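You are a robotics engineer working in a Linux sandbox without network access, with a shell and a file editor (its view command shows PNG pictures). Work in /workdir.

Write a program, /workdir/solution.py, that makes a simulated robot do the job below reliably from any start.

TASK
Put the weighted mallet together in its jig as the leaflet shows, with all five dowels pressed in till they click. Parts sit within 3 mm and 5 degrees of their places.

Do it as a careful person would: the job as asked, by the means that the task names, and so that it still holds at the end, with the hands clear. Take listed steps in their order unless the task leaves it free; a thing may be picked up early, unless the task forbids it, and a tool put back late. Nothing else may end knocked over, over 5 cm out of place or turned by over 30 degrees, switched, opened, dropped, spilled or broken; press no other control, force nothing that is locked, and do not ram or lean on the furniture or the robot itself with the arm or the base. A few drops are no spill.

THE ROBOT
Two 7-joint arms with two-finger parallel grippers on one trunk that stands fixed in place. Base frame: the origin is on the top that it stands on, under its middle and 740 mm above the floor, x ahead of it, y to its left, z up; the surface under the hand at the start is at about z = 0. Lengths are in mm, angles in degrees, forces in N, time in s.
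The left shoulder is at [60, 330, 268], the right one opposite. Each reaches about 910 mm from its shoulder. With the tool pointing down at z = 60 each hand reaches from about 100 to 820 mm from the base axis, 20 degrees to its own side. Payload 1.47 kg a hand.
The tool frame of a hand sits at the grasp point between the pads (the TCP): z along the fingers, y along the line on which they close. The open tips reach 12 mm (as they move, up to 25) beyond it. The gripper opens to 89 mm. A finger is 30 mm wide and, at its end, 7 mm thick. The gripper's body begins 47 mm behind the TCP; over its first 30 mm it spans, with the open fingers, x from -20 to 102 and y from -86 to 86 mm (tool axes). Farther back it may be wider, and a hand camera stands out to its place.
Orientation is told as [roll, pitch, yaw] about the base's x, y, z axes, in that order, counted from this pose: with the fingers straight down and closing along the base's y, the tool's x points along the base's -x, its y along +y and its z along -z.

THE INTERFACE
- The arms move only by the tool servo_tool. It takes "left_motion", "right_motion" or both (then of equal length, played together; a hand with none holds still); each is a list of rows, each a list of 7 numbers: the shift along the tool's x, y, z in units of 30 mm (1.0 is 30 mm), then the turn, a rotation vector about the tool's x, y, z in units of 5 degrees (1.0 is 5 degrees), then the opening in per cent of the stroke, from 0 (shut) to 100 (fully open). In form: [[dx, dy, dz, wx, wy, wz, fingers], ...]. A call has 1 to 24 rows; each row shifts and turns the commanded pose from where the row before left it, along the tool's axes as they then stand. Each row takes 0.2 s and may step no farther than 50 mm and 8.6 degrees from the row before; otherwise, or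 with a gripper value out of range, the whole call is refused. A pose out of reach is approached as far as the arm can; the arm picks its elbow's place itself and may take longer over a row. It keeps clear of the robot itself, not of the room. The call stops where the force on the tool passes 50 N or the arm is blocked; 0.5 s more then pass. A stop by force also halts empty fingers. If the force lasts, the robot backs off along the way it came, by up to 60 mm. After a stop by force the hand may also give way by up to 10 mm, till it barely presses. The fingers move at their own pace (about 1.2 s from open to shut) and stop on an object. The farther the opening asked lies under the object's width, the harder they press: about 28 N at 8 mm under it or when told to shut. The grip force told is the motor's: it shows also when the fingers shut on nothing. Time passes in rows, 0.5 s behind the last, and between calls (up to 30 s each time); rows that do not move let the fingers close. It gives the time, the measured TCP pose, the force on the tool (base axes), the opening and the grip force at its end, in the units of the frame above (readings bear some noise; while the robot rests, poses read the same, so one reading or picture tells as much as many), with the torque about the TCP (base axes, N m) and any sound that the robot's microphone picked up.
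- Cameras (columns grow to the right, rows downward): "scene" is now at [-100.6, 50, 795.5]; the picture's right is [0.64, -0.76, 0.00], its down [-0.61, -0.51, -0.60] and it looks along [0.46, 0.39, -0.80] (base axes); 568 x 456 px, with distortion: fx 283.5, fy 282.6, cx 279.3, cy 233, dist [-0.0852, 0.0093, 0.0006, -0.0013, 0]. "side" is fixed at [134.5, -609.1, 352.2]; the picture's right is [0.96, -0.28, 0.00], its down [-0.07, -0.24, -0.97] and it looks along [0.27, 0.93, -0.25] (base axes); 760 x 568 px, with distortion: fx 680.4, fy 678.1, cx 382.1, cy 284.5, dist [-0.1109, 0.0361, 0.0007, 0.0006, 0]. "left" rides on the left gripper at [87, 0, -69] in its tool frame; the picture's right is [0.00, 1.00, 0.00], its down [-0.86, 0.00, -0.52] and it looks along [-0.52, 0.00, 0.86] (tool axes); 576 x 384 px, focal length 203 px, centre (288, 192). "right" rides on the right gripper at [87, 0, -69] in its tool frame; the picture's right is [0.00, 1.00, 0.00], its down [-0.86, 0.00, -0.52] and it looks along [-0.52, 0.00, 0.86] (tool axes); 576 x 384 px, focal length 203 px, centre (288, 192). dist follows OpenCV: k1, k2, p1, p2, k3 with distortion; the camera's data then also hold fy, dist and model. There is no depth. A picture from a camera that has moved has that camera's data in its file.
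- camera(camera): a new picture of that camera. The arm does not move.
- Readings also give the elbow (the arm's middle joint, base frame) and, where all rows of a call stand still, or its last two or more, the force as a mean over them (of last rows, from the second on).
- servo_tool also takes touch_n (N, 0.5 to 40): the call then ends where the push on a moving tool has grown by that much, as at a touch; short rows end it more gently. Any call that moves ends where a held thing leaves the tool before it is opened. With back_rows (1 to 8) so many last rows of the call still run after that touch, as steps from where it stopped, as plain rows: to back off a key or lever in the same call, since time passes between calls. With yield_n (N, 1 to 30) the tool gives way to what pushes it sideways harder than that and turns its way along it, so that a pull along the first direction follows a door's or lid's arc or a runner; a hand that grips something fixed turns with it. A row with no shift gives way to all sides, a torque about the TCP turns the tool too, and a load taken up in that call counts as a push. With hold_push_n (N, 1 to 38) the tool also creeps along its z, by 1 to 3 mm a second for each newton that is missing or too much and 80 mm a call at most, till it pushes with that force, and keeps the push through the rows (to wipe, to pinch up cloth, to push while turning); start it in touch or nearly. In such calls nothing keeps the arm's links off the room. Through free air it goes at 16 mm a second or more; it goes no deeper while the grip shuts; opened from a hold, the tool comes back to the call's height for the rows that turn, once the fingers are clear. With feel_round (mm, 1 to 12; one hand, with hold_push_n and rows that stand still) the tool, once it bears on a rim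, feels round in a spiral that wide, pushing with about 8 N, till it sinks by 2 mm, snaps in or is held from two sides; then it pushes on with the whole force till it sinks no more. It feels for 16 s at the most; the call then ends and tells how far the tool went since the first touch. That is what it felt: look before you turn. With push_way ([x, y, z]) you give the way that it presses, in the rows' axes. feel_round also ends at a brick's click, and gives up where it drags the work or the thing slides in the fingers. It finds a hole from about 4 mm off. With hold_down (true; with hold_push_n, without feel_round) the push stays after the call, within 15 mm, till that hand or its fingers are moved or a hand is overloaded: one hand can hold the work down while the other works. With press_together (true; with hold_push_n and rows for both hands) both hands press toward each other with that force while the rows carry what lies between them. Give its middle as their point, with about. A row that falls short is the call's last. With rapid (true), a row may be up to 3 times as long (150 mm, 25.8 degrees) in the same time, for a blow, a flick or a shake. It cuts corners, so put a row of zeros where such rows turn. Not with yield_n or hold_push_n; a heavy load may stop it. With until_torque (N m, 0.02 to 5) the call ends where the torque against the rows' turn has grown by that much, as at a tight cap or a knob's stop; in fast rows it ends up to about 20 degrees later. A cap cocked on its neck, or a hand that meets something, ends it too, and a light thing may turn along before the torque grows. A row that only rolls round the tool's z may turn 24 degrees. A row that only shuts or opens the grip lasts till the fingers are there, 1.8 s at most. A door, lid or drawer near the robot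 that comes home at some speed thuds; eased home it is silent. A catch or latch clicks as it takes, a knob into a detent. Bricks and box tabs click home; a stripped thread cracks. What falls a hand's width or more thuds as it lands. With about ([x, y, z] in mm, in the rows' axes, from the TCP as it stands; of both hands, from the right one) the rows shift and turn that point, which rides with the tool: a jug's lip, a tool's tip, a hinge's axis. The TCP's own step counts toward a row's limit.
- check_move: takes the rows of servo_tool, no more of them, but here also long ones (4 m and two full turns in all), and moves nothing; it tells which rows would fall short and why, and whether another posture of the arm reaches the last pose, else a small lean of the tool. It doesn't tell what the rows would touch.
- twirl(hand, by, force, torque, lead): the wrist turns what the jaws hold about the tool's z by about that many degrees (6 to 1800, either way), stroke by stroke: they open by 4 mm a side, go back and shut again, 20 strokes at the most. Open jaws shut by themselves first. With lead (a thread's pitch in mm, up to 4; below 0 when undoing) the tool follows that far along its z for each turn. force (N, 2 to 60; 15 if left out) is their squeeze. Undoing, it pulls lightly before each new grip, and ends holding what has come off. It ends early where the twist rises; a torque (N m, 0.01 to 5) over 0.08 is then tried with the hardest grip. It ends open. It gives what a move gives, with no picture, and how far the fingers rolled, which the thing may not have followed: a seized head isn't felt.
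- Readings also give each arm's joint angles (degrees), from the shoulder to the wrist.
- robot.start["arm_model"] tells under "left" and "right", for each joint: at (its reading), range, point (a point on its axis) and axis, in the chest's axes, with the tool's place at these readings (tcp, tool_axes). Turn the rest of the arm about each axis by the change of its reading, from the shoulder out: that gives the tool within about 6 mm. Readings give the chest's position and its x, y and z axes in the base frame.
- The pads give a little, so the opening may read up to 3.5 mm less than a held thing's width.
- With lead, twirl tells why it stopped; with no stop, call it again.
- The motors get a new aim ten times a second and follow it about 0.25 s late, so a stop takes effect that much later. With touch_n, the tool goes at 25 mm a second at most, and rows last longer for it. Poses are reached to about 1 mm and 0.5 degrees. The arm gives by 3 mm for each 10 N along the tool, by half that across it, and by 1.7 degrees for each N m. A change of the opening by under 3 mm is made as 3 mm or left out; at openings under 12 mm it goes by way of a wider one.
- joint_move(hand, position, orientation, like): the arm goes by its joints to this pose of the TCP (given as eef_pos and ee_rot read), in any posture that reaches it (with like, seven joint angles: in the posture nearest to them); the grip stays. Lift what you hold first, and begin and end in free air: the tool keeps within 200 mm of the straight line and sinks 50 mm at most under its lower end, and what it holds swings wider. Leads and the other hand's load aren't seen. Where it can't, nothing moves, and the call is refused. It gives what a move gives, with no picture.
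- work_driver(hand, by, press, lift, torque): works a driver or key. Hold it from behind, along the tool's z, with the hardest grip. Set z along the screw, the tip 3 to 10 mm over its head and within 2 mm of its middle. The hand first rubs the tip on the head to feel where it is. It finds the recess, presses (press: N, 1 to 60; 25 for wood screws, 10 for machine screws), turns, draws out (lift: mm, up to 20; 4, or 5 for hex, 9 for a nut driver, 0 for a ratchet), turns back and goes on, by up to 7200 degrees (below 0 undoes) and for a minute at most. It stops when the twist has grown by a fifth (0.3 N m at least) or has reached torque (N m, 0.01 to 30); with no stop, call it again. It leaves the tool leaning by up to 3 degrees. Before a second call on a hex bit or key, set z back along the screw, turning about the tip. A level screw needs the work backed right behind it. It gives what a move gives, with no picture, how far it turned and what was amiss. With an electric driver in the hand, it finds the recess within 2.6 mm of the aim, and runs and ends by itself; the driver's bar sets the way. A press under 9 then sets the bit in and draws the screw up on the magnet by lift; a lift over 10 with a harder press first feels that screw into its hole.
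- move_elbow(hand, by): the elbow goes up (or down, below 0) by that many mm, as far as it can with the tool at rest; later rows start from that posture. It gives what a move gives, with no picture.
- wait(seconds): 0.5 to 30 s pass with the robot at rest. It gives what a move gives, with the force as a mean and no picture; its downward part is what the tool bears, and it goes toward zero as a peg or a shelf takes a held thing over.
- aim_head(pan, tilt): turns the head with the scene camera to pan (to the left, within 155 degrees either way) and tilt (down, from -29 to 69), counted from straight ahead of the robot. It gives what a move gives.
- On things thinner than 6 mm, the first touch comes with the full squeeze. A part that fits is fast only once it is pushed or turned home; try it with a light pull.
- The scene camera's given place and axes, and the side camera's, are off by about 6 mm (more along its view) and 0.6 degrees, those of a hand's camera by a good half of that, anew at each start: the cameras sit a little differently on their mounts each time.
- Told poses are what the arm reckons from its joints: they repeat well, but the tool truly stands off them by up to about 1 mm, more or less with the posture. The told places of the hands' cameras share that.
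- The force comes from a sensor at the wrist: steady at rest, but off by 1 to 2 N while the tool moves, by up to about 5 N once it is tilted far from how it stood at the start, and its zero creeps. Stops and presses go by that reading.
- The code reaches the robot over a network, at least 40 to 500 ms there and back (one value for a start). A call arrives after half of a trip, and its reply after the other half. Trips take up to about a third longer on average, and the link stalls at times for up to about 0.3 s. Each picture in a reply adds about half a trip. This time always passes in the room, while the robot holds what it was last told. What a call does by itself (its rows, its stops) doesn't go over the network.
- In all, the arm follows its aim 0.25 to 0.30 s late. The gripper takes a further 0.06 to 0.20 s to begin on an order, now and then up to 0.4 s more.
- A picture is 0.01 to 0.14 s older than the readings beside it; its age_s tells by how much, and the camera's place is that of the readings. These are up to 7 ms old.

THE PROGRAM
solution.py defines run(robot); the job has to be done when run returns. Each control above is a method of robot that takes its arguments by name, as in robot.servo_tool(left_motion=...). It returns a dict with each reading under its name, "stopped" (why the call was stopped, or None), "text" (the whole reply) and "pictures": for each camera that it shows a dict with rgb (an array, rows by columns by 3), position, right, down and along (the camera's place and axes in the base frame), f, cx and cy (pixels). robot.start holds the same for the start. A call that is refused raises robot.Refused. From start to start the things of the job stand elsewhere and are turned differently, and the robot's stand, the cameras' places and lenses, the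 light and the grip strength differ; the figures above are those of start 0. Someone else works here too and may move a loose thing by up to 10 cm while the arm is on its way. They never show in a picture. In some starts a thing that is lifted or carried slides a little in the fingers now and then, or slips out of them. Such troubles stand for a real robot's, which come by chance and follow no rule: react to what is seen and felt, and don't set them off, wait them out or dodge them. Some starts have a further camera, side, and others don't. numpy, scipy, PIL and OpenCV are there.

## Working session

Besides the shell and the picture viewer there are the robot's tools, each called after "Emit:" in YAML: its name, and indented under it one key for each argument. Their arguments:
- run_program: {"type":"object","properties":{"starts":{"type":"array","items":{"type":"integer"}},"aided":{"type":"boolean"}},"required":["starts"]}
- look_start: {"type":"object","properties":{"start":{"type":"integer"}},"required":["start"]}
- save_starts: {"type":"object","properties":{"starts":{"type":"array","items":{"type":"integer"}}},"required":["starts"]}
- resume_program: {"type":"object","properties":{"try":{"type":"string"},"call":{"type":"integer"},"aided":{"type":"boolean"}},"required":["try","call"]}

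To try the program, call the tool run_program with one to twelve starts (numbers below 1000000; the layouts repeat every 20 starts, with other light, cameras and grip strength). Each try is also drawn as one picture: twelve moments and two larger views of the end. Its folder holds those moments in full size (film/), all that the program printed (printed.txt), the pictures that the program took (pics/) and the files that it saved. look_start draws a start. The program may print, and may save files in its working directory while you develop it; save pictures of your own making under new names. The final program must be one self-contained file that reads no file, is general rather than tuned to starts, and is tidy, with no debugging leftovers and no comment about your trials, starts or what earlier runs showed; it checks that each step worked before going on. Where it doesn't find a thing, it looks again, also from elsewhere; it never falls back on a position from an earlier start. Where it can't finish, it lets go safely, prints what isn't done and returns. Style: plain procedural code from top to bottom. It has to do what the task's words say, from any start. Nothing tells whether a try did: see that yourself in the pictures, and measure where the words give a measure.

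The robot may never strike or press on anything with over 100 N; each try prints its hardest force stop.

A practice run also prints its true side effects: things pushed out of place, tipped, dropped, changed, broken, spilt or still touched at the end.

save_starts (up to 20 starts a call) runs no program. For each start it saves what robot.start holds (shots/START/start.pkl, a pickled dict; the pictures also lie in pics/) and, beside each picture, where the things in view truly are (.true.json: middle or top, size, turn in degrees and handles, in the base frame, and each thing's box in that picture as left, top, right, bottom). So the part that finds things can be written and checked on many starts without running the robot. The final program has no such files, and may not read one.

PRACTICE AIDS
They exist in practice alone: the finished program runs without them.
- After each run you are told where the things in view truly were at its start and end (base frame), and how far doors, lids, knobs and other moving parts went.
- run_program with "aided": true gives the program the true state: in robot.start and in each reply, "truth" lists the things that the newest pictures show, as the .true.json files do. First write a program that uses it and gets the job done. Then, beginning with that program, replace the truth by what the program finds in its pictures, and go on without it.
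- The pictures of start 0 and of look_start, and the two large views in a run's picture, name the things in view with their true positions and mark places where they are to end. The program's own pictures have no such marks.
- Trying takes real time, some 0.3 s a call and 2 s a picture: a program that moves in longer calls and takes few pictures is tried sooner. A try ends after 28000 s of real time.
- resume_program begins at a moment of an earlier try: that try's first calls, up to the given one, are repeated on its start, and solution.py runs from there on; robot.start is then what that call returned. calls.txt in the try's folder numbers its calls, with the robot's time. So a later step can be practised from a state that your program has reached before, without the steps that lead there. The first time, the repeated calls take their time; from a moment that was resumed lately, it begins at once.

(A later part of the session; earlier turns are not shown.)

```bash
cd /workdir && cp solution.py bak/final_022.py && cat mk.sh && cat pq.sh && ./mk.sh && wc -l src/*.py && sed -n 420,900p bak/final_022.py
```

```text
#!/bin/sh
# mk.sh [extra files]: dev build;  mk.sh final: clean build
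cd /workdir
if [ "$1" = final ]; then cat src/p1.py src/p2.py src/p3.py src/p4.py > solution.py; else cat src/p1.py src/p2.py src/p3.py src/p4.py src/tail.py "$@" > solution.py; fi
python -m py_compile solution.py && wc -l solution.py
#!/bin/sh
# very compact log
grep -E '^(STEP|Trying|FAILED|Giving|END|The |  DROP|  seek found|  pick|    REFUSED)' runs/$1/log.txt | sed 's/Trying again, as/ T:/; s/ yaw [-0-9.]*//; s/ dyaw [-0-9.]*//; s/\.0\b//g' | cut -c1-${2:-150}
1797 solution.py
  395 src/p1.py
  475 src/p2.py
  296 src/p3.py
  521 src/p4.py
  110 src/tail.py
   20 src/x_drag.py
   31 src/x_drop.py
   40 src/x_flip.py
    1 src/x_loud.py
   32 src/x_right.py
 1921 total
    return robot_state['load'].get(hand)


def call(control, **arguments):
    """Uses a control and keeps its readings; a held thing moves along, and its loss is a Trouble."""
    robot = robot_state['robot']
    try:
        reply = getattr(robot, control)(**arguments)
    except robot.Refused as refusal:
        raise Refusal(f'{control} was refused: {refusal}') from None
    robot_state['reading'] = reply
    robot_state['clicks'] += any(sound in str(reply.get('heard')) for sound in ('snap', 'click'))
    stopped = reply['stopped'] or ''
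    for hand, load in list(robot_state['load'].items()):
        thing = load['thing']
        thing['pose'] = tool_of(hand) @ load['grip']
        if 'left the tool' in stopped or abs(gap_of(hand) - load['width']) > 4:
            del robot_state['load'][hand]
            thing['lost'] = True
            robot_state['aim'][hand] = tool_of(hand)
            raise Trouble(f"the {thing['kind']} slipped out of the fingers")
    return stopped


def glide(hand, target, stride=20.0, **options):
    """Moves the tool along a straight line; says whether it was stopped on the way."""
    start = robot_state['aim'][hand]
    way, rotation = target[:3, 3] - start[:3, 3], turn_between(start, target)
    count = max(1, math.ceil(np.linalg.norm(way) / stride), math.ceil(np.linalg.norm(rotation) / 5))
    rows = [[*(way @ (start @ turn(*rotation * i / count))[:3, :3] / count / 30), *(rotation / count / 5),
             robot_state['opening'][hand]] for i in range(count)]
    robot_state['aim'][hand] = target
    for first in range(0, count, 24):
        stopped = call('servo_tool', **{f'{hand}_motion': np.array(rows[first:first + 24]).tolist()}, **options)
        if stopped:
            aim = tool_of(hand)
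            if "row's line" in stopped:
                share = (aim[:3, 3] - start[:3, 3]) @ way / (way @ way + 1e-9)
                aim = shift(*way * share) @ start @ turn(*rotation * np.clip(share, 0, 1))
            robot_state['aim'][hand] = aim
            return True
    return False


def set_gap(hand, gap):
    robot_state['opening'][hand] = float(np.clip(100 * gap / STROKE, 0, 100))
    glide(hand, robot_state['aim'][hand])


def outline_of(hand):
    """Points on the hand and on what it holds, in the tool frame."""
    points, load = hand_points(gap_of(hand)), load_of(hand)
    return np.vstack([points, carried(load['grip'], KINDS[load['thing']['kind']]['skin'])]) if load else points


def surroundings(hand):
    """The solids of all that is not held, and of the other arm."""
    held = [load['thing'] for load in robot_state['load'].values()]
    return solids_of(others_than(*held) + arm_bodies(OTHER[hand], joints_of(OTHER[hand])))


def parking_for(hand):
    """A pose and a posture that are out of the other arm's way."""
    side = 1 if hand == 'left' else -1
    for x, y in ((320, 420), (340, 330), (330, 260)):
        target = shift(x, side * y, 320) @ turn(z=-35 * side) @ FINGERS_DOWN
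        posture = posture_for(hand, [target], solids_of(others_than()), 0)
        if posture is not None:
            return target, posture
    return tool_of(hand), joints_of(hand)


def obstacles_for(hand, part):
    """The solids of all but this part, and of the other arm once it is parked."""
    return solids_of(others_than(part) + arm_bodies(OTHER[hand], parking_for(OTHER[hand])[1]))


def raised(tool, outline, height=CARRY_HEIGHT):
    """This pose, lifted till the lowest point of the outline is at least at that height."""
    return shift(z=max(0.0, height - carried(tool, outline)[:, 2].min())) @ tool


def rise(hand, height=CARRY_HEIGHT):
    aim = robot_state['aim'][hand]
    target = raised(aim, outline_of(hand), height)
    if target[2, 3] > aim[2, 3] + 2 and glide(hand, target):
        raise Trouble('the hand was stopped on its way up')


def room_left(hand, joints, outline, solids, backdrop):
    """Clearances on the way: of the arm, of the hand with its load, and of either from the wall and the leaflets."""
    tool, centres, radii = arm_balls(hand, joints)
    points = carried(tool, outline)
    free = min(clearances(points, solids_near(solids, tool[:3, 3], 330)).min(), points[:, 2].min() - CLUTTER_HEIGHT)
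    wide = min(clearances(points, backdrop).min(), (clearances(centres[4:], backdrop) - radii[4:]).min())
    return np.array([arm_clearance(hand, joints, solids), free, wide])


def route(hand, goal):
    """Joint angles to pass through, so that the arm gets to the goal clear of everything."""
    start, outline, solids = joints_of(hand), outline_of(hand), surroundings(hand)
    backdrop = solids_of(all_of('wall') + all_of('leaflet'))
    ends = [(joints, room_left(hand, joints, outline, solids, backdrop) - 3) for joints in (start, goal)]

    def free(joints):
        near_ends = [room + np.array([0, 0, 0.6]) * np.abs(joints - end)[:6].max() for end, room in ends]
        return (room_left(hand, joints, outline, solids, backdrop) >= np.min([TRAVEL_ROOM, *near_ends], axis=0)).all()

    def clear(a, b):
        shares = np.linspace(0, 1, int(np.abs(b - a).max() / 2.5) + 3)[1:-1]
        return all(free(a + (b - a) * share) for share in chance.permutation(shares))

    if clear(start, goal):
        return [goal]
    nodes = [start, goal]
    for spread in np.linspace(0.1, 1.5, 400):
        node = start + (goal - start) * chance.uniform(-0.1, 1.1) + chance.normal(0, spread, 7) * (25, 20, 25, 20, 20, 20, 0)
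        if load_of(hand) and not keeps_side(node, side_of(start)):
            continue
        if (within_limits(hand, node) and forward(hand, node)[0][2, 2] < -0.4
                and (room_left(hand, node, outline, solids, backdrop) >= np.add(TRAVEL_ROOM, 4)).all()):
            nodes.append(node)
    nodes = np.array(nodes)
    lengths = np.linalg.norm((nodes[:, None] - nodes[None]) * (1, 1.5, 1, 1, 0.6, 0.6, 0.3), axis=2) + 25
    checked = set()
    for _ in range(600):
        before = dijkstra(lengths, indices=1, return_predecessors=True)[1]
        if before[0] < 0:
            break
        path = [0]
        while path[-1] != 1:
            path.append(before[path[-1]])
        for a, b in zip(path, path[1:]):
            if (a, b) not in checked and not clear(nodes[a], nodes[b]):
                lengths[a, b] = lengths[b, a] = np.inf
                break
            checked.add((a, b))
        else:
            return list(nodes[path[1:]])
    raise Refusal('there is no free way for the arm')


def swing(hand, joints, tool):
    """Moves by the joints, in pieces so short that the robot makes no detours of its own."""
    start = joints_of(hand)
    count = math.ceil(np.abs((joints - start) / (50, 35, 50, 35, 60, 40, 120)).max() + 1e-6)
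    for like in np.linspace(start, joints, count + 1)[1:]:
        pose = tool if np.allclose(like, joints) else forward(hand, like)[0]
        angles = Rotation.from_matrix((pose @ FINGERS_DOWN)[:3, :3]).as_euler('xyz', degrees=True)
        stopped = call('joint_move', hand=hand, position=pose[:3, 3].tolist(), orientation=angles.tolist(),
                       like=like.tolist())
        robot_state['aim'][hand] = tool_of(hand) if stopped else pose
        if stopped:
            raise Trouble(f'the arm was stopped on its way: {stopped}')


def travel(hand, target, posture):
    """Takes the tool to a pose in free air."""
    if posture is None:
        raise Refusal('a place is out of reach')
    rise(hand)
    for joints in route(hand, posture)[:-1]:
        swing(hand, joints, forward(hand, joints)[0])
    swing(hand, posture, target)


def park(hand):
    target, posture = parking_for(hand)
    if np.linalg.norm(tool_of(hand)[:3, 3] - target[:3, 3]) > 5:
        travel(hand, target, posture)


def push_down(hand, lowest, force, at_rest):
    """Pushes straight down until a click, that height of the TCP or that force over the one at rest.

    Under load the arm also gives way sideways, which would tilt and wedge the work, so
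    the aim is led against that, step by step.
    """
    line, clicks = tool_of(hand), robot_state['clicks']
    for _ in range(25):
        aim, now, push = robot_state['aim'][hand], tool_of(hand)[:3, 3], reading(hand, 'contact_force') - at_rest
        if now[2] <= lowest or push[2] > force or robot_state['clicks'] > clicks:
            break
        lead = (aim[:3, 3] - now + 0.12 * push)[:2] * (1 + 3 / max(push[2], 6))
        if glide(hand, shift(*line[:2, 3] + np.clip(lead, -9, 9) - aim[:2, 3], -1.5) @ aim):
            break
    glide(hand, shift(z=tool_of(hand)[2, 3] - line[2, 3]) @ line)


# ---------------------------------------------------------------- Seeing

NOMINAL_MOUNT = shift(86.7, 0, -69.5) @ turn(y=-31.14) @ turn(z=90)


def hues_of(rgb):
    """log(red / green), log(green / blue) and the log of the brightness at each pixel."""
    logs = np.log(cv2.GaussianBlur(rgb, (0, 0), 1.0) + 6)
    return np.dstack([logs[..., 0] - logs[..., 1], logs[..., 1] - logs[..., 2], logs.mean(2)])


def grey_of(hues):
    """The hue that this camera gives the grey table."""
    pixels = hues[:220].reshape(-1, 3)
    pixels = pixels[pixels[:, 2] > np.percentile(pixels[:, 2], 15), :2]
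    grey = np.array([0.04, 0.0])
    for reach in (0.2, 0.12, 0.07, 0.05):
        near = np.linalg.norm(pixels - grey, axis=1) < reach
        grey = np.median(pixels[near], axis=0) if near.any() else grey
    return np.r_[grey, 0].astype(np.float32)


def view_from(hand, picture):
    rgb = np.asarray(picture['rgb'], np.float32)
    hues = hues_of(rgb)
    red, green, blue = cv2.split(cv2.GaussianBlur(rgb, (0, 0), 1.0))
    shades = np.dstack([cv2.GaussianBlur(rgb.mean(2), (0, 0), 0.65), 1.3 * (red - green), 1.3 * (green - blue)])
    grey = robot_state['grey'].setdefault(hand, grey_of(hues))
    return dict(hand=hand, tool=tool_of(hand), gap=gap_of(hand), shades=shades, hues=hues - grey,
                focal=picture['f'], centre=np.array([picture['cx'], picture['cy']]) - 0.5)


def look(hand):
    call('wait', seconds=0.5)
    return view_from(hand, robot_state['robot'].camera(camera=hand)['pictures'][hand])


def camera_of(view):
    return view['tool'] @ robot_state['mount'][view['hand']]


def project(view, points):
    """The pixels of these points, and their depths."""
    local = carried(inverse(camera_of(view)), points)
    depth = np.maximum(local[..., 2], 1.0)
    return local[..., :2] / depth[..., None] * view['focal'] + view['centre'], depth


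def sample(image, pixels, interpolation=cv2.INTER_LINEAR):
    pixels = np.clip(pixels, -10, 1000).astype(np.float32)
    return cv2.remap(image, pixels[..., 0], pixels[..., 1], interpolation, borderMode=cv2.BORDER_REPLICATE)


def open_pixels(view):
    """1 where the picture shows neither its own border nor the gripper, else 0."""
    mask = np.zeros(view['shades'].shape[:2], np.float32)
    mask[4:-4, 4:-4] = 1
    for box in finger_boxes(view['gap']) + [(-40, 24, -56, 56, -75, -47)]:
        corners = box_corners(box)
        corners[:, 2] = np.maximum(corners[:, 2], -75)
        pixels = project(view, carried(view['tool'], corners))[0]
        cv2.fillConvexPoly(mask, cv2.convexHull(np.round(pixels).astype(np.int32)), 0)
    return mask


def in_sight(view, points, blockers):
    """Which of the points are in the picture and hidden neither by the gripper nor by these solids."""
    if not len(points):
        return np.zeros(0, bool)
    frames, halves, _ = blockers
    eye = camera_of(view)[:3, 3]
    starts = (points + 2.5 * unit(eye - points)) @ frames[:, :3, :3].transpose(0, 2, 1) + frames[:, None, :3, 3]
    ways = (frames[:, :3, :3] @ eye + frames[:, :3, 3])[:, None] - starts
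    ways = np.where(np.abs(ways) < 1e-9, 1e-9, ways)
    a, b = (halves[:, None] - starts) / ways, (-halves[:, None] - starts) / ways
    hidden = (np.maximum(np.minimum(a, b).max(2), 0) < np.minimum(np.maximum(a, b).min(2), 1)).any(0)
    pixels, depth = project(view, points)
    return ~hidden & (depth > 30) & (sample(open_pixels(view), pixels[None])[0] > 0.99)


def edges_facing(kind, pose, eye):
    """The places and directions of the edges that show from this point: outlines and sharp creases."""
    edges = KINDS[kind]['edges']
    toward = unit(carried(inverse(pose), eye) - edges[:, :3])
    a, b = (toward * edges[:, 6:9]).sum(1), (toward * edges[:, 9:12]).sum(1)
    sharp = (edges[:, 6:9] * edges[:, 9:12]).sum(1) < 0.3
    more, less = np.maximum(a, b), np.minimum(a, b)
    shown = np.where(sharp, (more > 0.12) & ((less < 0.02) | (less > 0.12)), (more > 1e-3) & (less <= 1e-3))
    return carried(pose, edges[shown, :3]), edges[shown, 3:6] @ pose[:3, :3].T


def trace_edges(thing, view, width, blockers):
    """Looks for the thing's edges up to width pixels from where they should be.

    Gives the points in sight, their normals in the picture, the offsets found and how clear they are.
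    """
    points, directions = edges_facing(thing['kind'], thing['pose'], camera_of(view)[:3, 3])
    seen = in_sight(view, points, blockers)
    if not seen.any():
        return np.zeros((0, 3)), np.zeros((0, 2)), np.zeros(0), np.zeros(0)
    points, directions = points[seen], directions[seen]
    pixels = project(view, points)[0]
    along = unit(project(view, points + 0.1 * directions)[0] - pixels)
    normals = along[:, ::-1] * (1, -1)
    steps = np.arange(-width - 1, width + 1.01, 0.5)
    lines = pixels[:, None] + steps[None, :, None] * normals[:, None]
    left, middle, right = (sample(view['shades'], lines + side * along[:, None], cv2.INTER_CUBIC) for side in (-1, 0, 1))
    mean = (left + middle + right) / 3
    across = np.linalg.norm(mean[:, 2:] - mean[:, :-2], axis=2)
    lengthwise = np.linalg.norm(right - left, axis=2)[:, 2:-2] / 2
    before, at, after, steps = across[:, :-2], across[:, 1:-1], across[:, 2:], steps[2:-2]
    clear = at ** 2 / (at ** 2 + 4 * lengthwise ** 2 + 9) * ((at >= before) & (at > after))
    rows, best = np.arange(len(points)), (clear * at ** 0.3 * np.exp(-0.5 * (steps / width) ** 2)).argmax(1)
    before, at, after = before[rows, best], at[rows, best], after[rows, best]
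    offsets = steps[best] + np.clip(0.25 * (before - after) / np.minimum(before - 2 * at + after, -1e-6), -0.3, 0.3)
    return points, normals, offsets, clear[rows, best]


def blockers_of(thing):
    return solids_near(solids_of(others_than(thing)), middle_of(thing), 300)


def fit(entries, views, widths=(6, 4, 2.5, 1.5, 1.5), mount=None, focus=None):
    """Moves things till their edges lie on those in the pictures.

    Each entry is a thing, the axes in which it may move, and how far it is likely to be off along and
    about them. With mount (six such figures) the camera's place on the hand is fitted too.
    With a focus, the edges near that point count most.
    """
    slack = np.concatenate([entry[2] for entry in entries] + [mount or (0,) * 6]) * np.tile(
        np.r_[1, 1, 1, np.radians([1, 1, 1])], len(entries) + 1)
    moved = np.zeros(len(slack))
    blockers = [blockers_of(entry[0]) for entry in entries]
    for width in widths:
        rows, offsets, weights = [], [], []
        for (number, (thing, axes, _)), view in itertools.product(enumerate(entries), views):
            points, normals, found, clear = trace_edges(thing, view, width, blockers[number])
            camera = camera_of(view)
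            local = carried(inverse(camera), points)
            slope = np.c_[normals, -(normals * local[:, :2]).sum(1) / local[:, 2]] * view['focal'] / local[:, 2:]
            in_world = slope @ camera[:3, :3].T
            block = np.zeros((len(points), len(slack)))
            block[:, 6 * number:6 * number + 6] = np.c_[in_world @ axes, np.cross(points - middle_of(thing), in_world) @ axes]
            block[:, -6:] = -np.c_[slope, np.cross(local, slope)]
            rows.append(block * slack)
            offsets.append(found)
            near = 1 / (1 + ((points - focus) ** 2).sum(1) / 60 ** 2) if focus is not None else 1
            weights.append(near * clear ** 2)
        rows, offsets, weights = np.vstack(rows), np.concatenate(offsets), np.concatenate(weights)
        step = np.zeros(len(slack))
        for scale in (1.0, 0.5, 0.3, 0.3):
            robust = 2 * weights / (1 + ((offsets - rows @ step) / (scale * width)) ** 2)
            step = np.linalg.solve(rows.T @ (rows * robust[:, None]) + np.eye(len(slack)), rows.T @ (robust * offsets) - moved)
        moved += step
        step = (step * slack).reshape(-1, 6)
        for (thing, axes, _), change in zip(entries, step):
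            middle = middle_of(thing)
            thing['pose'] = (shift(*middle + axes @ change[:3]) @ turn(*np.degrees(axes @ change[3:]))
                             @ shift(*-middle) @ thing['pose'])
        if mount:
            hand = views[0]['hand']
            robot_state['mount'][hand] = robot_state['mount'][hand] @ shift(*step[-1, :3]) @ turn(*np.degrees(step[-1, 3:]))


def flat(thing, reach, spin):
    """An entry for fit: the thing slides and turns on what it lies on."""
    still = is_round(thing) and abs(thing['pose'][2, 2]) > 0.9
    return thing, np.eye(3), (reach, reach, 0, 0, 0, 0 if still else spin)


def likeness(kind, hues):
    u, v, spread_u, spread_v = KINDS[kind]['hue']
    return np.exp(-0.5 * (((hues[..., 0] - u) / spread_u) ** 2 + ((hues[..., 1] - v) / spread_v) ** 2))


def with_known_edges(views):
    """The views, each with a mask of the edges that the known things account for."""
    marked = []
    for view in views:
        mask = np.zeros(view['shades'].shape[:2], np.uint8)
        for thing in others_than():
            if 'edges' in KINDS[thing['kind']]:
                points, directions = edges_facing(thing['kind'], thing['pose'], camera_of(view)[:3, 3])
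                seen = in_sight(view, points, blockers_of(thing))
                ends = project(view, np.stack([points - 2.5 * directions, points + 2.5 * directions], 1)[seen])[0]
                cv2.polylines(mask, list(np.round(ends).astype(np.int32)), False, 1, 4)
        marked.append(dict(view, known=mask.astype(np.float32)))
    return marked


def support(thing, views):
    """How well the pictures bear the thing out, by its edges and by its colour: each from 0 to 1."""
    blockers, middle = blockers_of(thing), middle_of(thing)
    edges, colours = np.array([0.0, 1e-9]), np.array([0.0, 1e-9])
    for view in views:
        weight = (200 / np.linalg.norm(camera_of(view)[:3, 3] - middle)) ** 3
        points, _, offsets, clear = trace_edges(thing, view, 2, blockers)
        if len(points):
            new = 1 - sample(view['known'], project(view, points)[0][None])[0] if 'known' in view else np.ones(len(points))
            edges += weight * np.array([(new * clear * np.exp(-0.5 * (offsets / 0.9) ** 2)).sum(), (0.4 + 0.6 * new).sum() + 3])
            inner = np.vstack([points + unit(middle - points) * depth for depth in (3, 6)])
            hues = sample(view['hues'], project(view, inner)[0][None])[0]
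            well_lit = np.interp(hues[:, 2], (2.4, 3.3, 5.1, 5.4), (0.04, 1, 1, 0.04))
            colours += weight * np.array([well_lit @ likeness(thing['kind'], hues), well_lit.sum()])
    return edges[0] / edges[1], colours[0] / colours[1]


def plan_view(views, plane, reach, pitch):
    """For each view: its shades and hues on a square of this plane, how much each cell counts and which are new."""
    ticks = np.arange(-reach, reach + pitch, pitch)
    grid = np.dstack([*np.meshgrid(ticks, ticks, indexing='ij'), np.zeros((len(ticks),) * 2)])
    points = carried(plane, grid)
    for view in views:
        pixels, depth = project(view, points)
        toward = camera_of(view)[:3, 3] - points
        distance = np.linalg.norm(toward, axis=2)
        weight = (sample(open_pixels(view), pixels) > 0.99) * (depth > 30) * (
            200 * np.maximum(toward @ plane[:3, 2], 0) / distance ** 2) ** 2
        weight = cv2.erode(weight.astype(np.float32), np.ones((5, 5), np.uint8))
        new = 1 - sample(view['known'], pixels) if 'known' in view else 1
        yield sample(view['shades'], pixels), sample(view['hues'], pixels), weight, new


def best_matches(field, pattern, spins, pitch, gain, count):
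    """Slides and turns a pattern (x, y, value) over a field; gives scores with poses in the field's plane."""
    size = len(field)
    padded = fft.next_fast_len(size + int(np.abs(pattern[0]).max() * 1.1 / pitch))
    spectrum = fft.fft2(field.astype(np.complex64), (padded, padded))
    best, best_spin = np.full(field.shape, -1.0, np.float32), np.zeros(field.shape)
    for spin in spins:
        cells = np.round(pattern[0] @ turn(z=spin)[:2, :2].T / pitch).astype(int)
        kernel = np.zeros((padded, padded), np.complex64)
        twist = np.exp(2j * math.radians(spin)) if np.iscomplexobj(pattern[1]) else 1
        np.add.at(kernel, (cells[:, 0], cells[:, 1]), pattern[1] * twist / len(cells))
        score = fft.ifft2(spectrum * np.conj(fft.fft2(kernel)))[:size, :size].real * gain
        best_spin[score > best] = spin
        best = np.maximum(best, score)
    peaks = np.argwhere(best == ndimage.maximum_filter(best, int(12 / pitch) * 2 + 1))
    peaks = peaks[np.argsort(-best[peaks[:, 0], peaks[:, 1]])[:count]]
    return [(best[i, j], shift((i - size // 2) * pitch, (j - size // 2) * pitch) @ turn(z=best_spin[i, j])) for i, j in peaks]


def search(kind, views, ground, stance, reach, count=4):
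    """Scores and poses at which a thing of this kind, turned by stance, may rest on the ground plane."""
    spec = KINDS[kind]
    resting = resting_pose(kind, stance)
    points, directions = edges_facing(kind, resting, (0, 0, 1e6))
    height, size = np.median(points[:, 2]), np.linalg.norm(points[:, :2], axis=1).max()
    pitch = 1.5 if size < 50 else 2.0
    reach = pitch * math.ceil((reach + size) / pitch)
    edges, colour, total = 0, 0, 1e-6
    for shades, hues, weight, new in plan_view(views, ground @ shift(z=height), reach, pitch):
        slopes = (cv2.Sobel(shades, cv2.CV_32F, 0, 1) + 1j * cv2.Sobel(shades, cv2.CV_32F, 1, 0)) / 8
        edges = edges + weight * new * (slopes ** 2).sum(2) / ((np.abs(slopes) ** 2).sum(2) + 25)
        colour, total = colour + weight * likeness(kind, hues), total + weight
    gain = np.sqrt(cv2.GaussianBlur(colour / total, (0, 0), min(size, 35) / 2 / pitch))
    normals = (directions[:, 1] - 1j * directions[:, 0]) ** 2
    turns = spec.get('turns', (0, 1 if 'radius' in spec and tilt_of(stance) < 1 else 180))
    spins = np.arange(*turns, min(8, 200 / size))
    matches = best_matches(edges / total, (points[:, :2], normals), spins, pitch, gain, count)
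    flips = (0, 180) if kind == 'handle' else (0, 45, 90, 135) if kind == 'weight' and len(spins) > 1 else (0,)
    return [(score, ground @ pose @ turn(z=flip) @ resting) for score, pose in matches for flip in flips if score > 0.12]


# ---------------------------------------------------------------- Finding things

def overlap(thing):
    """How deep the thing would stick in the table or in what else is known to be there; below 0 if it floats."""
    points = carried(thing['pose'], KINDS[thing['kind']]['skin'])
    points = np.vstack([points, (points + middle_of(thing)) / 2, middle_of(thing)])
    return -clearances(points, blockers_of(thing)).min()


def plausibility(thing):
    """Nothing for a thing that would stick in another, and less than 1 for one that rests on nothing known."""
    depth = overlap(thing)
    return 0.0 if depth > (3.5 if is_round(thing) else 6) else 0.7 if depth < -3.5 else 1.0


def score_of(thing, views):
    edges, colour = support(thing, views)
    return edges * min(KINDS[thing['kind']].get('vivid', 1.0), colour / 0.5)


def best_of(finds):
    return max([(0.0, None)] + finds, key=lambda find: find[0])


def lying_level(kind, guesses, views):
    """Scores and measured poses of a thing that rests on something level, from guesses at them."""
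    finds = []
    for _, pose in guesses:
```

Emit:
run_program:
  starts: [368,305,326]
  aided: true

```text
start 368: the program ran to its end; ended at 753 s after 454 calls; force stops 0; side effects: none; picture: runs/023_start368/film.png
truly, at the start (base frame, mm): marked cheek middle [162.0, 474.0, 9.0], turned 44.0 degrees; mallet handle middle [391.0, 414.0, 11.0], turned -94.0 degrees; red cheek middle [434.0, 518.0, 9.0], turned 26.0 degrees; core block middle [162.0, 73.0, 11.0], turned 90.0 degrees; brass weight middle [327.0, -30.0, 11.0], turned -71.0 degrees; core block middle [572.0, 50.0, 11.0], turned 132.0 degrees; brass weight middle [500.0, 106.0, 11.0], turned 62.0 degrees; dowel middle [308.0, 112.0, 31.0], turned -90.0 degrees; dowel middle [344.0, 68.0, 31.0], turned -90.0 degrees; dowel middle [380.0, 112.0, 31.0], turned -90.0 degrees; dowel middle [416.0, 68.0, 31.0], turned -90.0 degrees; dowel middle [452.0, 112.0, 31.0], turned -90.0 degrees; leaflet middle [655.0, 333.0, 133.0], turned -94.0 degrees; vice screw middle [376.0, -151.0, 18.0], turned -89.0 degrees; vice screw middle [376.0, -221.0, 18.0], turned -91.0 degrees
truly, at the end (base frame, mm): marked cheek middle [465.0, 250.0, 17.0], turned 90.0 degrees; mallet handle middle [371.0, 250.0, 37.0], turned -90.0 degrees; red cheek middle [466.0, 251.0, 57.0], turned 90.0 degrees; core block middle [465.0, 291.0, 37.0], turned -90.0 degrees; brass weight middle [465.0, 291.0, 37.0], turned -74.0 degrees; core block middle [465.0, 209.0, 37.0], turned -90.0 degrees; brass weight middle [465.0, 209.0, 37.0], turned 54.0 degrees; dowel middle [446.0, 291.0, 39.0], turned -77.0 degrees; dowel middle [446.0, 209.0, 39.0], turned -77.0 degrees; dowel middle [465.0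, 250.0, 39.0], turned -76.0 degrees; dowel middle [485.0, 291.0, 39.0], turned -86.0 degrees; dowel middle [485.0, 209.0, 39.0], turned -78.0 degrees; leaflet middle [655.0, 333.0, 133.0], turned -94.0 degrees; vice screw middle [376.0, -286.0, 18.0], turned -88.0 degrees; vice screw middle [376.0, -221.0, 18.0], turned -91.0 degrees; padauk socket knob middle [365.0, -632.0, 17.0], turned -68.0 degrees
The mallet is put together.
END [753s] real 385 looks 61

start 305: the program ran to its end; ended at 1224 s after 467 calls; force stops 0; side effects: none; picture: runs/023_start305/film.png
truly, at the start (base frame, mm): marked cheek middle [213.0, 362.0, 9.0], turned -54.0 degrees; mallet handle middle [329.0, 242.0, 11.0], turned -93.0 degrees; red cheek middle [449.0, 376.0, 9.0], turned -90.0 degrees; core block middle [98.0, -188.0, 11.0], turned 160.0 degrees; brass weight middle [461.0, -37.0, 11.0], turned 1.0 degrees; core block middle [538.0, -184.0, 11.0], turned -159.0 degrees; brass weight middle [437.0, -109.0, 11.0], turned -121.0 degrees; dowel middle [258.0, -38.0, 31.0], turned -90.0 degrees; dowel middle [294.0, -82.0, 31.0], turned -90.0 degrees; dowel middle [330.0, -38.0, 31.0], turned -90.0 degrees; dowel middle [366.0, -82.0, 31.0], turned -90.0 degrees; dowel middle [402.0, -38.0, 31.0], turned -90.0 degrees; leaflet middle [601.0, 84.0, 133.0], turned -93.0 degrees; vice screw middle [326.0, -301.0, 18.0], turned -89.0 degrees; vice screw middle [326.0, -371.0, 18.0], turned -91.0 degrees; vice screw middle [326.0, -436.0, 18.0], turned -88.0 degrees
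truly, at the end (base frame, mm): marked cheek middle [160.0, 387.0, 9.0], turned -55.0 degrees; mallet handle middle [329.0, 242.0, 11.0], turned -93.0 degrees; red cheek middle [449.0, 376.0, 9.0], turned -90.0 degrees; core block middle [98.0, -188.0, 11.0], turned 160.0 degrees; brass weight middle [461.0, -37.0, 11.0], turned 1.0 degrees; core block middle [538.0, -184.0, 11.0], turned -159.0 degrees; brass weight middle [437.0, -109.0, 11.0], turned -121.0 degrees; dowel middle [258.0, -38.0, 31.0], turned -90.0 degrees; dowel middle [294.0, -82.0, 31.0], turned -90.0 degrees; dowel middle [330.0, -38.0, 31.0], turned -90.0 degrees; dowel middle [366.0, -82.0, 31.0], turned -90.0 degrees; dowel middle [402.0, -38.0, 31.0], turned -90.0 degrees; vice screw middle [326.0, -436.0, 18.0], turned -88.0 degrees; vice screw middle [326.0, -371.0, 18.0], turned -91.0 degrees; vice screw middle [326.0, -301.0, 18.0], turned -89.0 degrees; leaflet middle [624.0, -610.0, 133.0], turned -90.0 degrees
Trying again, as the fingers did not get down to the marked cheek.
Trying again, as there is no way to take hold of the marked cheek.
Trying again, as there is no way to take hold of the marked cheek.
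Trying again, as there is no way to take hold of the marked cheek.
Trying again, as there is no way to take hold of the marked cheek.
Trying again, as there is no way to take hold of the marked cheek.
Trying again, as there is no way to take hold of the marked cheek.
Trying again, as there is no way to take hold of the marked cheek.
Trying again, as there is no way to take hold of the marked cheek.
STOP dev cap
END [1203s] real 850 looks 115

start 326: the program ran to its end; ended at 573 s after 336 calls; force stops 0; side effects: none; picture: runs/023_start326/film.png
truly, at the start (base frame, mm): marked cheek middle [193.0, 530.0, 9.0], turned 15.0 degrees; mallet handle middle [183.0, 254.0, 11.0], turned 0.0 degrees; red cheek middle [369.0, 561.0, 9.0], turned 12.0 degrees; core block middle [324.0, 72.0, 11.0], turned 101.0 degrees; brass weight middle [247.0, 67.0, 11.0], turned -114.0 degrees; core block middle [438.0, 51.0, 11.0], turned -131.0 degrees; brass weight middle [238.0, 247.0, 11.0], turned 61.0 degrees; dowel middle [308.0, 212.0, 31.0], turned -90.0 degrees; dowel middle [344.0, 168.0, 31.0], turned -90.0 degrees; dowel middle [380.0, 212.0, 31.0], turned -90.0 degrees; dowel middle [416.0, 168.0, 31.0], turned -90.0 degrees; dowel middle [452.0, 212.0, 31.0], turned -90.0 degrees; vice screw middle [376.0, -51.0, 18.0], turned -89.0 degrees; vice screw middle [376.0, -121.0, 18.0], turned -91.0 degrees; vice screw middle [376.0, -186.0, 18.0], turned -88.0 degrees; leaflet middle [639.0, 284.0, 133.0], turned -93.0 degrees
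truly, at the end (base frame, mm): marked cheek middle [464.0, 349.0, 17.0], turned 90.0 degrees; mallet handle middle [183.0, 254.0, 11.0], turned 0.0 degrees; red cheek middle [369.0, 561.0, 9.0], turned 12.0 degrees; core block middle [324.0, 72.0, 11.0], turned 101.0 degrees; brass weight middle [247.0, 67.0, 11.0], turned -114.0 degrees; core block middle [438.0, 51.0, 11.0], turned -131.0 degrees; brass weight middle [238.0, 247.0, 11.0], turned 61.0 degrees; dowel middle [445.0, 390.0, 38.0], turned -123.0 degrees; dowel middle [445.0, 308.0, 39.0], turned -117.0 degrees; dowel middle [464.0, 349.0, 40.0], turned -78.0 degrees; dowel middle [484.0, 390.0, 39.0], turned -79.0 degrees; dowel middle [546.0, 303.0, 24.0], turned -153.0 degrees; vice screw middle [376.0, -121.0, 18.0], turned -91.0 degrees; vice screw middle [376.0, -51.0, 18.0], turned -89.0 degrees; vice screw middle [376.0, -186.0, 18.0], turned -88.0 degrees; padauk socket knob middle [365.0, -532.0, 17.0], turned -68.0 degrees
Trying again, as the marked cheek slipped out of the fingers.
Trying again, as the hand was stopped on its way up.
Trying again, as the dowel is not to be seen in its place.
Trying again, as the dowel was not found.
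STOP dev cap
END [573s] real 296 looks 60
```

```bash
cd /workdir && sed -n 900,1300p bak/final_022.py
```

```text
    for _, pose in guesses:
        thing = dict(kind=kind, pose=pose)
        if -4 < overlap(thing) < 9:
            fit([flat(thing, 5, 5)], views)
            finds.append((score_of(thing, views) * plausibility(thing), thing['pose']))
    return finds


def finds_on(kind, views, ground, reach):
    """Scores and poses at which a thing of this kind stands on the ground plane."""
    return lying_level(kind, search(kind, views, ground, shift(), reach), views)


def straight_edges(views, plane, reach, length, spin, count):
    """Scores and poses of straight lines along the plane's y, beyond which it gets brighter along x."""
    steps, total = 0, 1e-6
    for _, hues, weight, _ in plan_view(views, plane, reach, 3.0):
        slope = cv2.Sobel(cv2.GaussianBlur(hues[..., 2], (0, 0), 1.0), cv2.CV_32F, 0, 1) / 8
        steps, total = steps + weight * np.tanh(slope / 0.03), total + weight
    along = np.arange(-length / 2 - 45, length / 2 + 46, 3.0)
    pattern = np.c_[0 * along, along], np.where(np.abs(along) <= length / 2, 1.0, -0.5)
    matches = best_matches(steps / total, pattern, np.arange(-spin, spin + 0.1, 1.0), 3.0, 1.0, count)
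    return [(score, plane @ pose) for score, pose in matches if score > 0.35]


def jig_pose():
    return all_of('jig')[0]['pose']


def align(fixtures, views, reach):
    """Fits the place on its hand of the camera that took these views, and within reach that of the fixtures."""
    entries = [flat(thing, reach, reach / 3) for thing in fixtures]
    for widths in ((12, 9, 6, 4), (4, 2.5, 1.5, 1.5)) if views else ():
        fit(entries, views, widths, mount=(3, 3, 5, 0.4, 0.4, 0.4))


def find_fixture(kind, views):
    """Finds the jig or the rack anew, allowing for cameras that sit a little off; gives how sure the find is."""
    earlier, mounts, finds = all_of(kind), robot_state['mount'], []
    things[:] = others_than(*earlier)
    for _, pose in finds_on(kind, views, shift(400, 150), 400):
        thing, robot_state['mount'] = dict(kind=kind, pose=pose), dict(mounts)
        for hand, reach in (('left', 5), ('right', 0)):
            align([thing], [view for view in views if view['hand'] == hand], reach)
        finds.append((score_of(thing, views), thing['pose']))
    robot_state['mount'] = mounts
    score, pose = best_of(finds)
    things.extend([dict(kind=kind, pose=pose, fixed=True)] if score else earlier)
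    return score


def find_room(views):
    """Finds the wall on the jig's left and the leaflets that lean behind it."""
    things[:] = others_than(*all_of('wall'), *all_of('leaflet'))
    for _, pose in straight_edges(views, jig_pose() @ shift(0, 450) @ turn(z=-90), 249, 400, 2, 1):
        things.append(dict(kind='wall', pose=shift(y=pose[1, 3])))
    for _, pose in straight_edges(views, jig_pose() @ shift(100, -250), 600, 420, 9, 20):
        apart = all(np.linalg.norm(pose[:3, 3] - other['pose'][:3, 3]) > 430 for other in all_of('leaflet'))
        if apart and 60 < carried(inverse(jig_pose()), pose[:3, 3])[0] < 200:
            things.append(dict(kind='leaflet', pose=pose @ turn(y=LEAFLET_LEAN)))


def look_at(hand, point, distance, heading):
    """Takes the open hand to where its camera sees this point, and looks. Gives a list of one view, or of none."""
    solids, outline = surroundings(hand), hand_points(STROKE)
    bearing = heading_of(np.subtract(point[:2], SHOULDERS[hand][:2]))
    options, refusals = itertools.product((0, -15, 15, -30, 30, -45), (0, 30, -30, 60, -60), (0, 50, 100)), 0
    for lean, swing, farther in sorted(options, key=lambda option: np.abs(option) @ (2, 1, 0.7)):
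        tool = (shift(*point) @ turn(z=bearing) @ turn(y=lean) @ shift(z=distance + farther)
                @ pointing_down(heading + swing - bearing))
        points = carried(tool, outline)
        if refusals < 3 and points[:, 2].min() > CARRY_HEIGHT and clearances(points, solids).min() > 25:
            posture = posture_for(hand, [tool], solids, 0)
            if posture is not None:
                try:
                    travel(hand, tool, posture)
                    return [look(hand)]
                except Refusal:
                    refusals += 1
    return []


def looks_round(hand, point, distance, headings=(70, 0, -70)):
    return [view for heading in headings for view in look_at(hand, point, distance, heading)]


def overview(twist=0.0, more=()):
    """Views of the table all round the jig."""
    places = [(-260, -240, 70), (-90, -260, 90), (70, -250, 100), (0, 230, 0), (-250, 200, 0), *more]
    return [view for x, y, heading in places
            for view in look_at('left', carried(jig_pose(), (x, y, 0)), 230, heading + twist)]


def fixture_views(hand, twist=0):
    """Views of the jig and the rack from three sides."""
    views = looks_round(hand, carried(jig_pose(), (-70, -60, 0)), 170, np.add((90, 0, -90), twist))
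    if not views:
        raise Trouble('the jig cannot be looked at')
    return views


def calibrate(hand, views, reach):
    """Measures where the camera sits on the hand, by these views of the fixtures."""
    align(all_of('jig') + all_of('rack'), views, reach)
    robot_state['calibrated'].add(hand)


def register(view, focus):
    """Corrects the view's tool pose by what it shows of the fixtures and the work round this point."""
    hand = view['hand']
    mount = robot_state['mount'][hand]
    entries = [flat(thing, 0, 0) for thing in others_than() if thing.get('fixed')]
    fit(entries, [view], (3, 2, 1.5), mount=(0.6, 0.6, 0.6, 0.1, 0.1, 0.1), focus=focus)
    view['tool'] = camera_of(view) @ inverse(mount)
    robot_state['mount'][hand] = mount
    return view


def survey_from_afar():
    """Finds the jig and the room roughly, with the hands high up; gives the views."""
    views = [view_from(hand, robot_state['robot'].start['pictures'][hand]) for hand in SHOULDERS]
    for way in ((0, 0, 0), (-60, -40, 70), (-40, -60, 30), (0, 120, 0)):
        if any(way):
            glide('left', shift(*way) @ robot_state['aim']['left'])
            views.append(look('left'))
        if find_fixture('jig', views) > PLAIN:
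            break
    if not all_of('jig'):
        raise Trouble('the jig was not found')
    find_room(views)
    return views


def survey_fixtures():
    """Finds the jig again from close by, and the rack of dowels; gives the views."""
    for twist, least in ((0, PLAIN), (-25, PLAIN), (25, CERTAIN)):
        views = fixture_views('left', twist)
        if find_fixture('jig', views) > least:
            align(all_of('jig'), views, 5)
            if find_fixture('rack', views) > least:
                calibrate('left', views, 5)
                return views
    raise Trouble('the jig and the rack were not found')


def survey():
    """Finds the fixtures, the room and the loose parts."""
    far_views = survey_from_afar()
    park('right')
    views = survey_fixtures()
    things.extend(dict(kind='dowel', pose=all_of('rack')[0]['pose'] @ shift(x, y, 4)) for x, y in RACK_HOLES)
    views += overview()
    find_room(views + far_views[1:2])
    middle = jig_pose() @ shift(-90, -30)
    for kind in LOOSE_PARTS:
        score, pose = best_of(finds_on(kind, with_known_edges(views), middle, 430))
        things.append(dict(kind=kind, pose=pose if score > SURE else middle, lost=score <= SURE, unseen=score <= SURE))
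        if score > SURE:
            robot_state['spots'].append(middle_of(things[-1]) * (1, 1, 0))
    robot_state['first views'] = with_known_edges(views)


def confirm(part, view):
    """Measures a part where it is thought to be, or finds it on the table close by; says whether it was seen."""
    x, y, _ = middle_of(part)
    part['lost'] = True
    again, views = dict(kind=part['kind'], pose=part['pose']), with_known_edges([view])
    fit([flat(again, 3, 3)], views)
    unmoved = max(score_of(again, views), 0.7 * support(again, views)[0]) + 0.04
    score, pose = best_of([(unmoved, again['pose'])] + finds_on(part['kind'], views, shift(x, y), 130))
    if score > SURE:
        part.update(pose=pose, lost=False)
    return not part['lost']


def stances_of(kind):
    """The ways in which a part may lie on something level."""
    if 'radius' in KINDS[kind]:
        return [shift(), turn(y=90)]
    return [shift()] + {'block': [turn(x=90), turn(y=90)], 'handle': [turn(x=90)]}.get(kind, [turn(y=90)])


def dropped(kind, pose):
    """This pose, at the lowest height at which the part sticks in nothing."""
    thing = dict(kind=kind, pose=pose)
    thing['pose'] = shift(z=-foot_of(thing)) @ pose
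    while overlap(thing) > 1 and foot_of(thing) < 80:
        thing['pose'] = shift(z=2) @ thing['pose']
    return thing['pose']


def leaning(kind, pose, views):
    """The score and pose of a part near this level pose that may lean in any way."""
    thing, finds = dict(kind=kind, pose=pose), []
    middle = middle_of(thing)
    views = sorted(views, key=lambda view: np.linalg.norm(camera_of(view)[:3, 3] - middle))[:4]
    frame = shift(*middle) @ turn(z=heading_of(min(pose[:3, :3].T, key=lambda axis: abs(axis[2]))))
    leans = [(0, 0)] + [lean for angle in (14, -14, 30, -30) for lean in ((0, angle), (angle, 0))]
    for start in [pose] + [dropped(kind, frame @ turn(*lean) @ inverse(frame) @ pose) for lean in leans]:
        thing['pose'] = start
        axes, spin = (start[:3, :3], 0) if is_round(thing) else (np.eye(3), 10)
        for widths in ((10, 7, 5, 3), (3, 2, 1.5)):
            fit([(thing, axes, (6, 6, 6, 10, 10, spin))], views, widths)
        finds.append((score_of(thing, views) * plausibility(thing) - 0.06, thing['pose']))
    return max(finds, key=lambda find: find[0])


def seated(kind, site, views):
    """The score and pose of a part as it may sit in its place, all the way down or not."""
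    finds = []
    for height in np.arange(0, site['entry'] + 4, 4):
        thing = dict(kind=kind, pose=pose_at(site, height))
        fit([(thing, np.eye(3), (0.6, 0.6, 1.5, 0.4, 0.4, 0 if is_round(thing) else 0.6))], views, (3, 2, 1.5, 1.5))
        finds.append((score_of(thing, views) - 0.03 * (height > 0), thing['pose']))
    return max(finds, key=lambda find: find[0])


def apart(kind, finds, count):
    """The best few of these finds that lie in different places."""
    kept, middle = [], KINDS[kind]['middle']
    for score, pose in sorted(finds, key=lambda find: -find[0]):
        if all(np.linalg.norm((carried(pose, middle) - carried(other, middle))[:2]) > 15 for _, other in kept):
            kept.append((score, pose))
    return kept[:count]


def credit(part, score, pose):
    """What is left of a find's score if it looks like what was there all along, or has failed before."""
    found = dict(kind=part['kind'], pose=pose)
    if not part.get('unseen'):
        score -= max(0.0, score_of(found, robot_state['first views']) - 0.08)
    return score * 0.6 ** sum(np.linalg.norm(middle_of(found) - place) < 15 for place in part['doubted'])


def finds_anyhow(part, views, centre, reach, sites):
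    """The likeliest scores and poses of a part within reach of the centre: in a site, level on something, or leaning."""
    kind, marked, tops = part['kind'], with_known_edges(views), {0}
    for thing in others_than():
        if 'hue' in KINDS[thing['kind']] and solid_distances(np.array([centre]), solids_of([thing])).min() < reach + 70:
            tops.add(round(carried(thing['pose'], (0, 0, KINDS[thing['kind']]['boxes'][0][5]))[2] / 2) * 2)
    finds = [seated(kind, site, views if kind == 'weight' else marked) for site in sites
             if np.linalg.norm(site['frame'][:2, 3] - centre[:2]) < reach + 20]
    for stance in stances_of(kind):
        guesses = [guess for top in tops for guess in search(kind, marked, shift(*centre[:2], top), stance, reach, 6)]
        finds += lying_level(kind, guesses, marked) + [leaning(kind, pose, marked) for _, pose in apart(kind, guesses, 2)]
    return apart(kind, [(credit(part, score, pose), pose) for score, pose in apart(kind, finds, 8)], 2)


def seek(part, sites):
    """Finds a part that is not where it was thought to be, however it has come to lie."""
    centre, finds = middle_of(part) * (1, 1, 0), []
    views = looks_round('left', centre, 150) or [look('left')]
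    for reach, least in ((150, CERTAIN), (430, SURE), (430, 0.7 * SURE)):
        if reach > 150:
            centre = carried(jig_pose(), (-90, -30, 0))
            views += overview(chance.uniform(-70, 20), [(-40, 0, 0), (-280, -30, 0)])
        for score, pose in finds_anyhow(part, views, centre, reach, sites):
            if score > SURE / 2 and best_of(finds)[0] < CERTAIN:
                middle = carried(pose, KINDS[part['kind']]['middle'])
                close = looks_round('left', middle, 115)
                views += close
                finds += finds_anyhow(part, close or views, middle, 24, sites)
        score, pose = best_of(finds)
        if score > least:
            part.update(pose=pose, lost=False, unseen=False)
            return
    raise Trouble(f"the {part['kind']} was not found")


# ---------------------------------------------------------------- Choosing a hold and a place

def site_at(frame, spins, entry=0.0, release=0.0, resting=shift(), final=False):
    """A place for a part: its seat, the turns it may take, and how high above that it meets the work and is let go."""
    return dict(frame=frame, spins=spins, entry=entry, release=release, resting=resting, final=final)


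def pose_at(site, height):
    return site['frame'] @ shift(z=height) @ site['resting']


def site_of(step):
    """The step's place: in the jig for the first cheek, in its block for a weight, else on that cheek as it lies."""
    kind, x, y, seat, entry, release = step
    frame, cheek = jig_pose(), all_of('marked cheek')[0]
    if kind != 'marked cheek':
        skew = (heading_of(cheek['pose'][:3, 0]) - heading_of(frame[:3, 0]) + 90) % 180 - 90
        frame = shift(*cheek['pose'][:2, 3] - frame[:2, 3]) @ frame @ turn(z=0 if kind == 'handle' else skew)
    frame = frame @ shift(x, y, seat)
    if kind == 'weight':
        frame[:2, 3] = min((block['pose'][:2, 3] for block in all_of('block')), key=lambda xy: np.linalg.norm(xy - frame[:2, 3]))
    return site_at(frame, range(0, 360, KINDS[kind].get('period', 15)), entry - seat, release - seat, final=True)


def empty_rack_holes():
    sites = [site_at(all_of('rack')[0]['pose'] @ shift(x, y, 4), [0], 16) for x, y in RACK_HOLES]
    return [site for site in sites if not any(in_place(dowel, site) for dowel in all_of('dowel') if not dowel.get('lost'))]


def spare_sites(part, stances, goal=None):
    """Free places to set a part down, turned by one of the stances: on the jig's plate, or where parts have lain.

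    With a goal, only those from which the left hand can take the part on to it.
    Where the fingers stand out under a squat part, they let it go a little above the place.
    """
    kind, solids = part['kind'], solids_of(others_than())
    frames = [jig_pose() @ shift(-110, y, 16) for y in (0, -54, 54)] + [shift(*spot) for spot in robot_state['spots']]
    sites = [site_at(frame, range(0, 360, 45), resting=resting_pose(kind, stance)) for frame in frames for stance in stances
             if clearances(carried(frame, [(0, 0, 22)]), solids).min() > 15]
    for site in sites if goal else []:
        period = KINDS[kind].get('period', 1)
        onward = {spin: plan_move('left', dict(kind=kind, pose=site['frame'] @ turn(z=spin) @ site['resting']), [goal], (0,))
                  for spin in {spin % period for spin in site['spins']}}
        site['spins'] = [spin for spin in site['spins'] if onward[spin % period]]
    return [dict(site, release=height) for height in ((0,) if kind == 'dowel' else (0, 6, 13)) for site in sites]


def closings_on(part):
    """The lines along which the fingers may close on a part as it lies: direction, width and a point."""
    spec, pose = KINDS[part['kind']], part['pose']
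    if not is_round(part):
        size, point = np.ptp(spec['corners'], axis=0), carried(pose, (spec.get('hold', 0), 0, spec['middle'][2]))
        return [(pose[:3, axis], size[axis], point) for axis in range(3) if size[axis] < STROKE - 20]
    axis, middle = pose[:3, 2], middle_of(part)
    if abs(axis[2]) > 0.9:
        return [(unit(np.cross(axis, turn(z=a)[:3, 0])), 2 * spec['radius'], middle) for a in range(0, 180, 15)]
    return [(unit(np.cross(axis, (0, 0, 1))), 2 * spec['radius'], middle), (axis, spec['boxes'][0][5], middle)]


def holds_on(part, tilts):
    """Ways to hold a part as it lies: a cost, the tool's pose and the width between the pads."""
    axis, holds = part['pose'][:3, 2], []
    for (closing, width, point), sign in itertools.product(closings_on(part), (1, -1)):
        if abs(closing[2]) > 0.6:
            continue
        frame = shift(*point)
        ahead = unit(np.cross(sign * closing, (0, 0, -1)))
        frame[:3, :3] = np.c_[ahead, sign * closing, np.cross(ahead, sign * closing)]
        if abs(axis @ closing) < 0.5:
            frame = frame @ turn(y=(heading_of((axis @ frame[:3, 2], axis @ ahead)) + 45) % 90 - 45)
        corners = carried(inverse(frame) @ part['pose'], KINDS[part['kind']]['corners'])
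        top, height, extent = corners[:, 2].min(), np.ptp(corners[:, 2]), np.clip(np.ptp(corners[:, 0]) / 2, 16, 65)
        least = height / 2 + 2 if is_round(part) and abs(axis[2]) <= 0.9 and height < 25 else 7
        depths = sorted({min(depth, height - 1.3) for depth in (21 if height > 40 else 15, 12, 9.5, 7)}, reverse=True)
        for tilt, share, (rank, depth) in itertools.product(tilts, (0, 0.33, -0.33, 0.66, -0.66), enumerate(depths)):
            if depth >= least:
                corner = 15 * math.sin(math.radians(tilt))
                tool = (frame @ shift(share * extent + corner, 0, top + depth - abs(corner))
                        @ turn(y=tilt) @ shift(z=-fingertip(width)))
                cost = 6 * abs(share) + 1.2 * rank + abs(abs(tilt) - abs(tilts[0])) / 4 + abs(heading_of(tool[:3, 0])) / 150
                holds.append((cost, tool, width))
    return holds


def grip_of(part, tool):
    """The part's pose in this tool frame, counted with its top toward the hand."""
    grip, middle = inverse(tool) @ part['pose'], KINDS[part['kind']]['middle']
    return grip @ shift(*middle) @ turn(x=180) @ shift(*-middle) if grip[2, 2] > 0.01 else grip


def hand_fits(tool, gaps, solids, grow=0.0):
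    points = carried(tool, np.vstack([hand_points(gap, grow) for gap in gaps]))
    if points[:, 2].min() < 0.8:
        return False
    solids = solids_near(solids, carried(tool, (20, 0, -75)), 160)
    return all(clearances(points[first::5], solids).min() > 0.8 for first in range(5))


def hover_over(tool):
    return raised(shift(z=65) @ tool, hand_points(STROKE), CARRY_HEIGHT + 3)


def is_over(hand, tool, wrist):
    """Whether the hand hovers over this pose, with its wrist on that side."""
    now = robot_state['aim'][hand]
    return (np.linalg.norm(tool[:2, 3] - now[:2, 3]) < 12 and abs(hover_over(tool)[2, 3] - now[2, 3]) < 12
            and side_of(joints_of(hand)) == wrist and np.linalg.norm(turn_between(tool, now)) < 12)


def reaches(hand, tool, solids, wrist, barred):
    """Whether the arm reaches this pose and the one above it; barred keeps the like of what it does not."""
    key = (wrist, *np.round(tool[:3, 3] / 50), *np.round(tool[:3, :2].ravel() * 8))
    hover = hover_over(tool)
    if (key not in barred and hand_fits(hover, [STROKE], solids, 8)
            and posture_for(hand, [tool, hover], solids, wrist) is not None):
        return True
    barred.add(key)
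    return False


def setting_for(hand, part, grip, width, sites, solids, wrist, barred):
    """The first of these sites, turned as is best, at which the hand can let go of a part so held; or None."""
    for site in sites:
        near, ways = solids_near(solids, site['frame'][:3, 3], 300), []
        for spin in site['spins']:
            turned = dict(site, frame=site['frame'] @ turn(z=spin))
            tool = pose_at(turned, site['release']) @ inverse(grip)
            if angle_between(tool[:3, 2], (0, 0, -1)) < (14 if site['final'] else 62):
                ways.append((abs(heading_of(tool[:3, 0]) - 5), tool, turned))
        for _, tool, turned in sorted(ways, key=lambda way: way[0]):
            body = carried(pose_at(turned, site['entry'] + 3), KINDS[part['kind']]['skin'])
            if (hand_fits(tool, [width, width + 12], near, 1.5) and clearances(body, near).min() > 1
```

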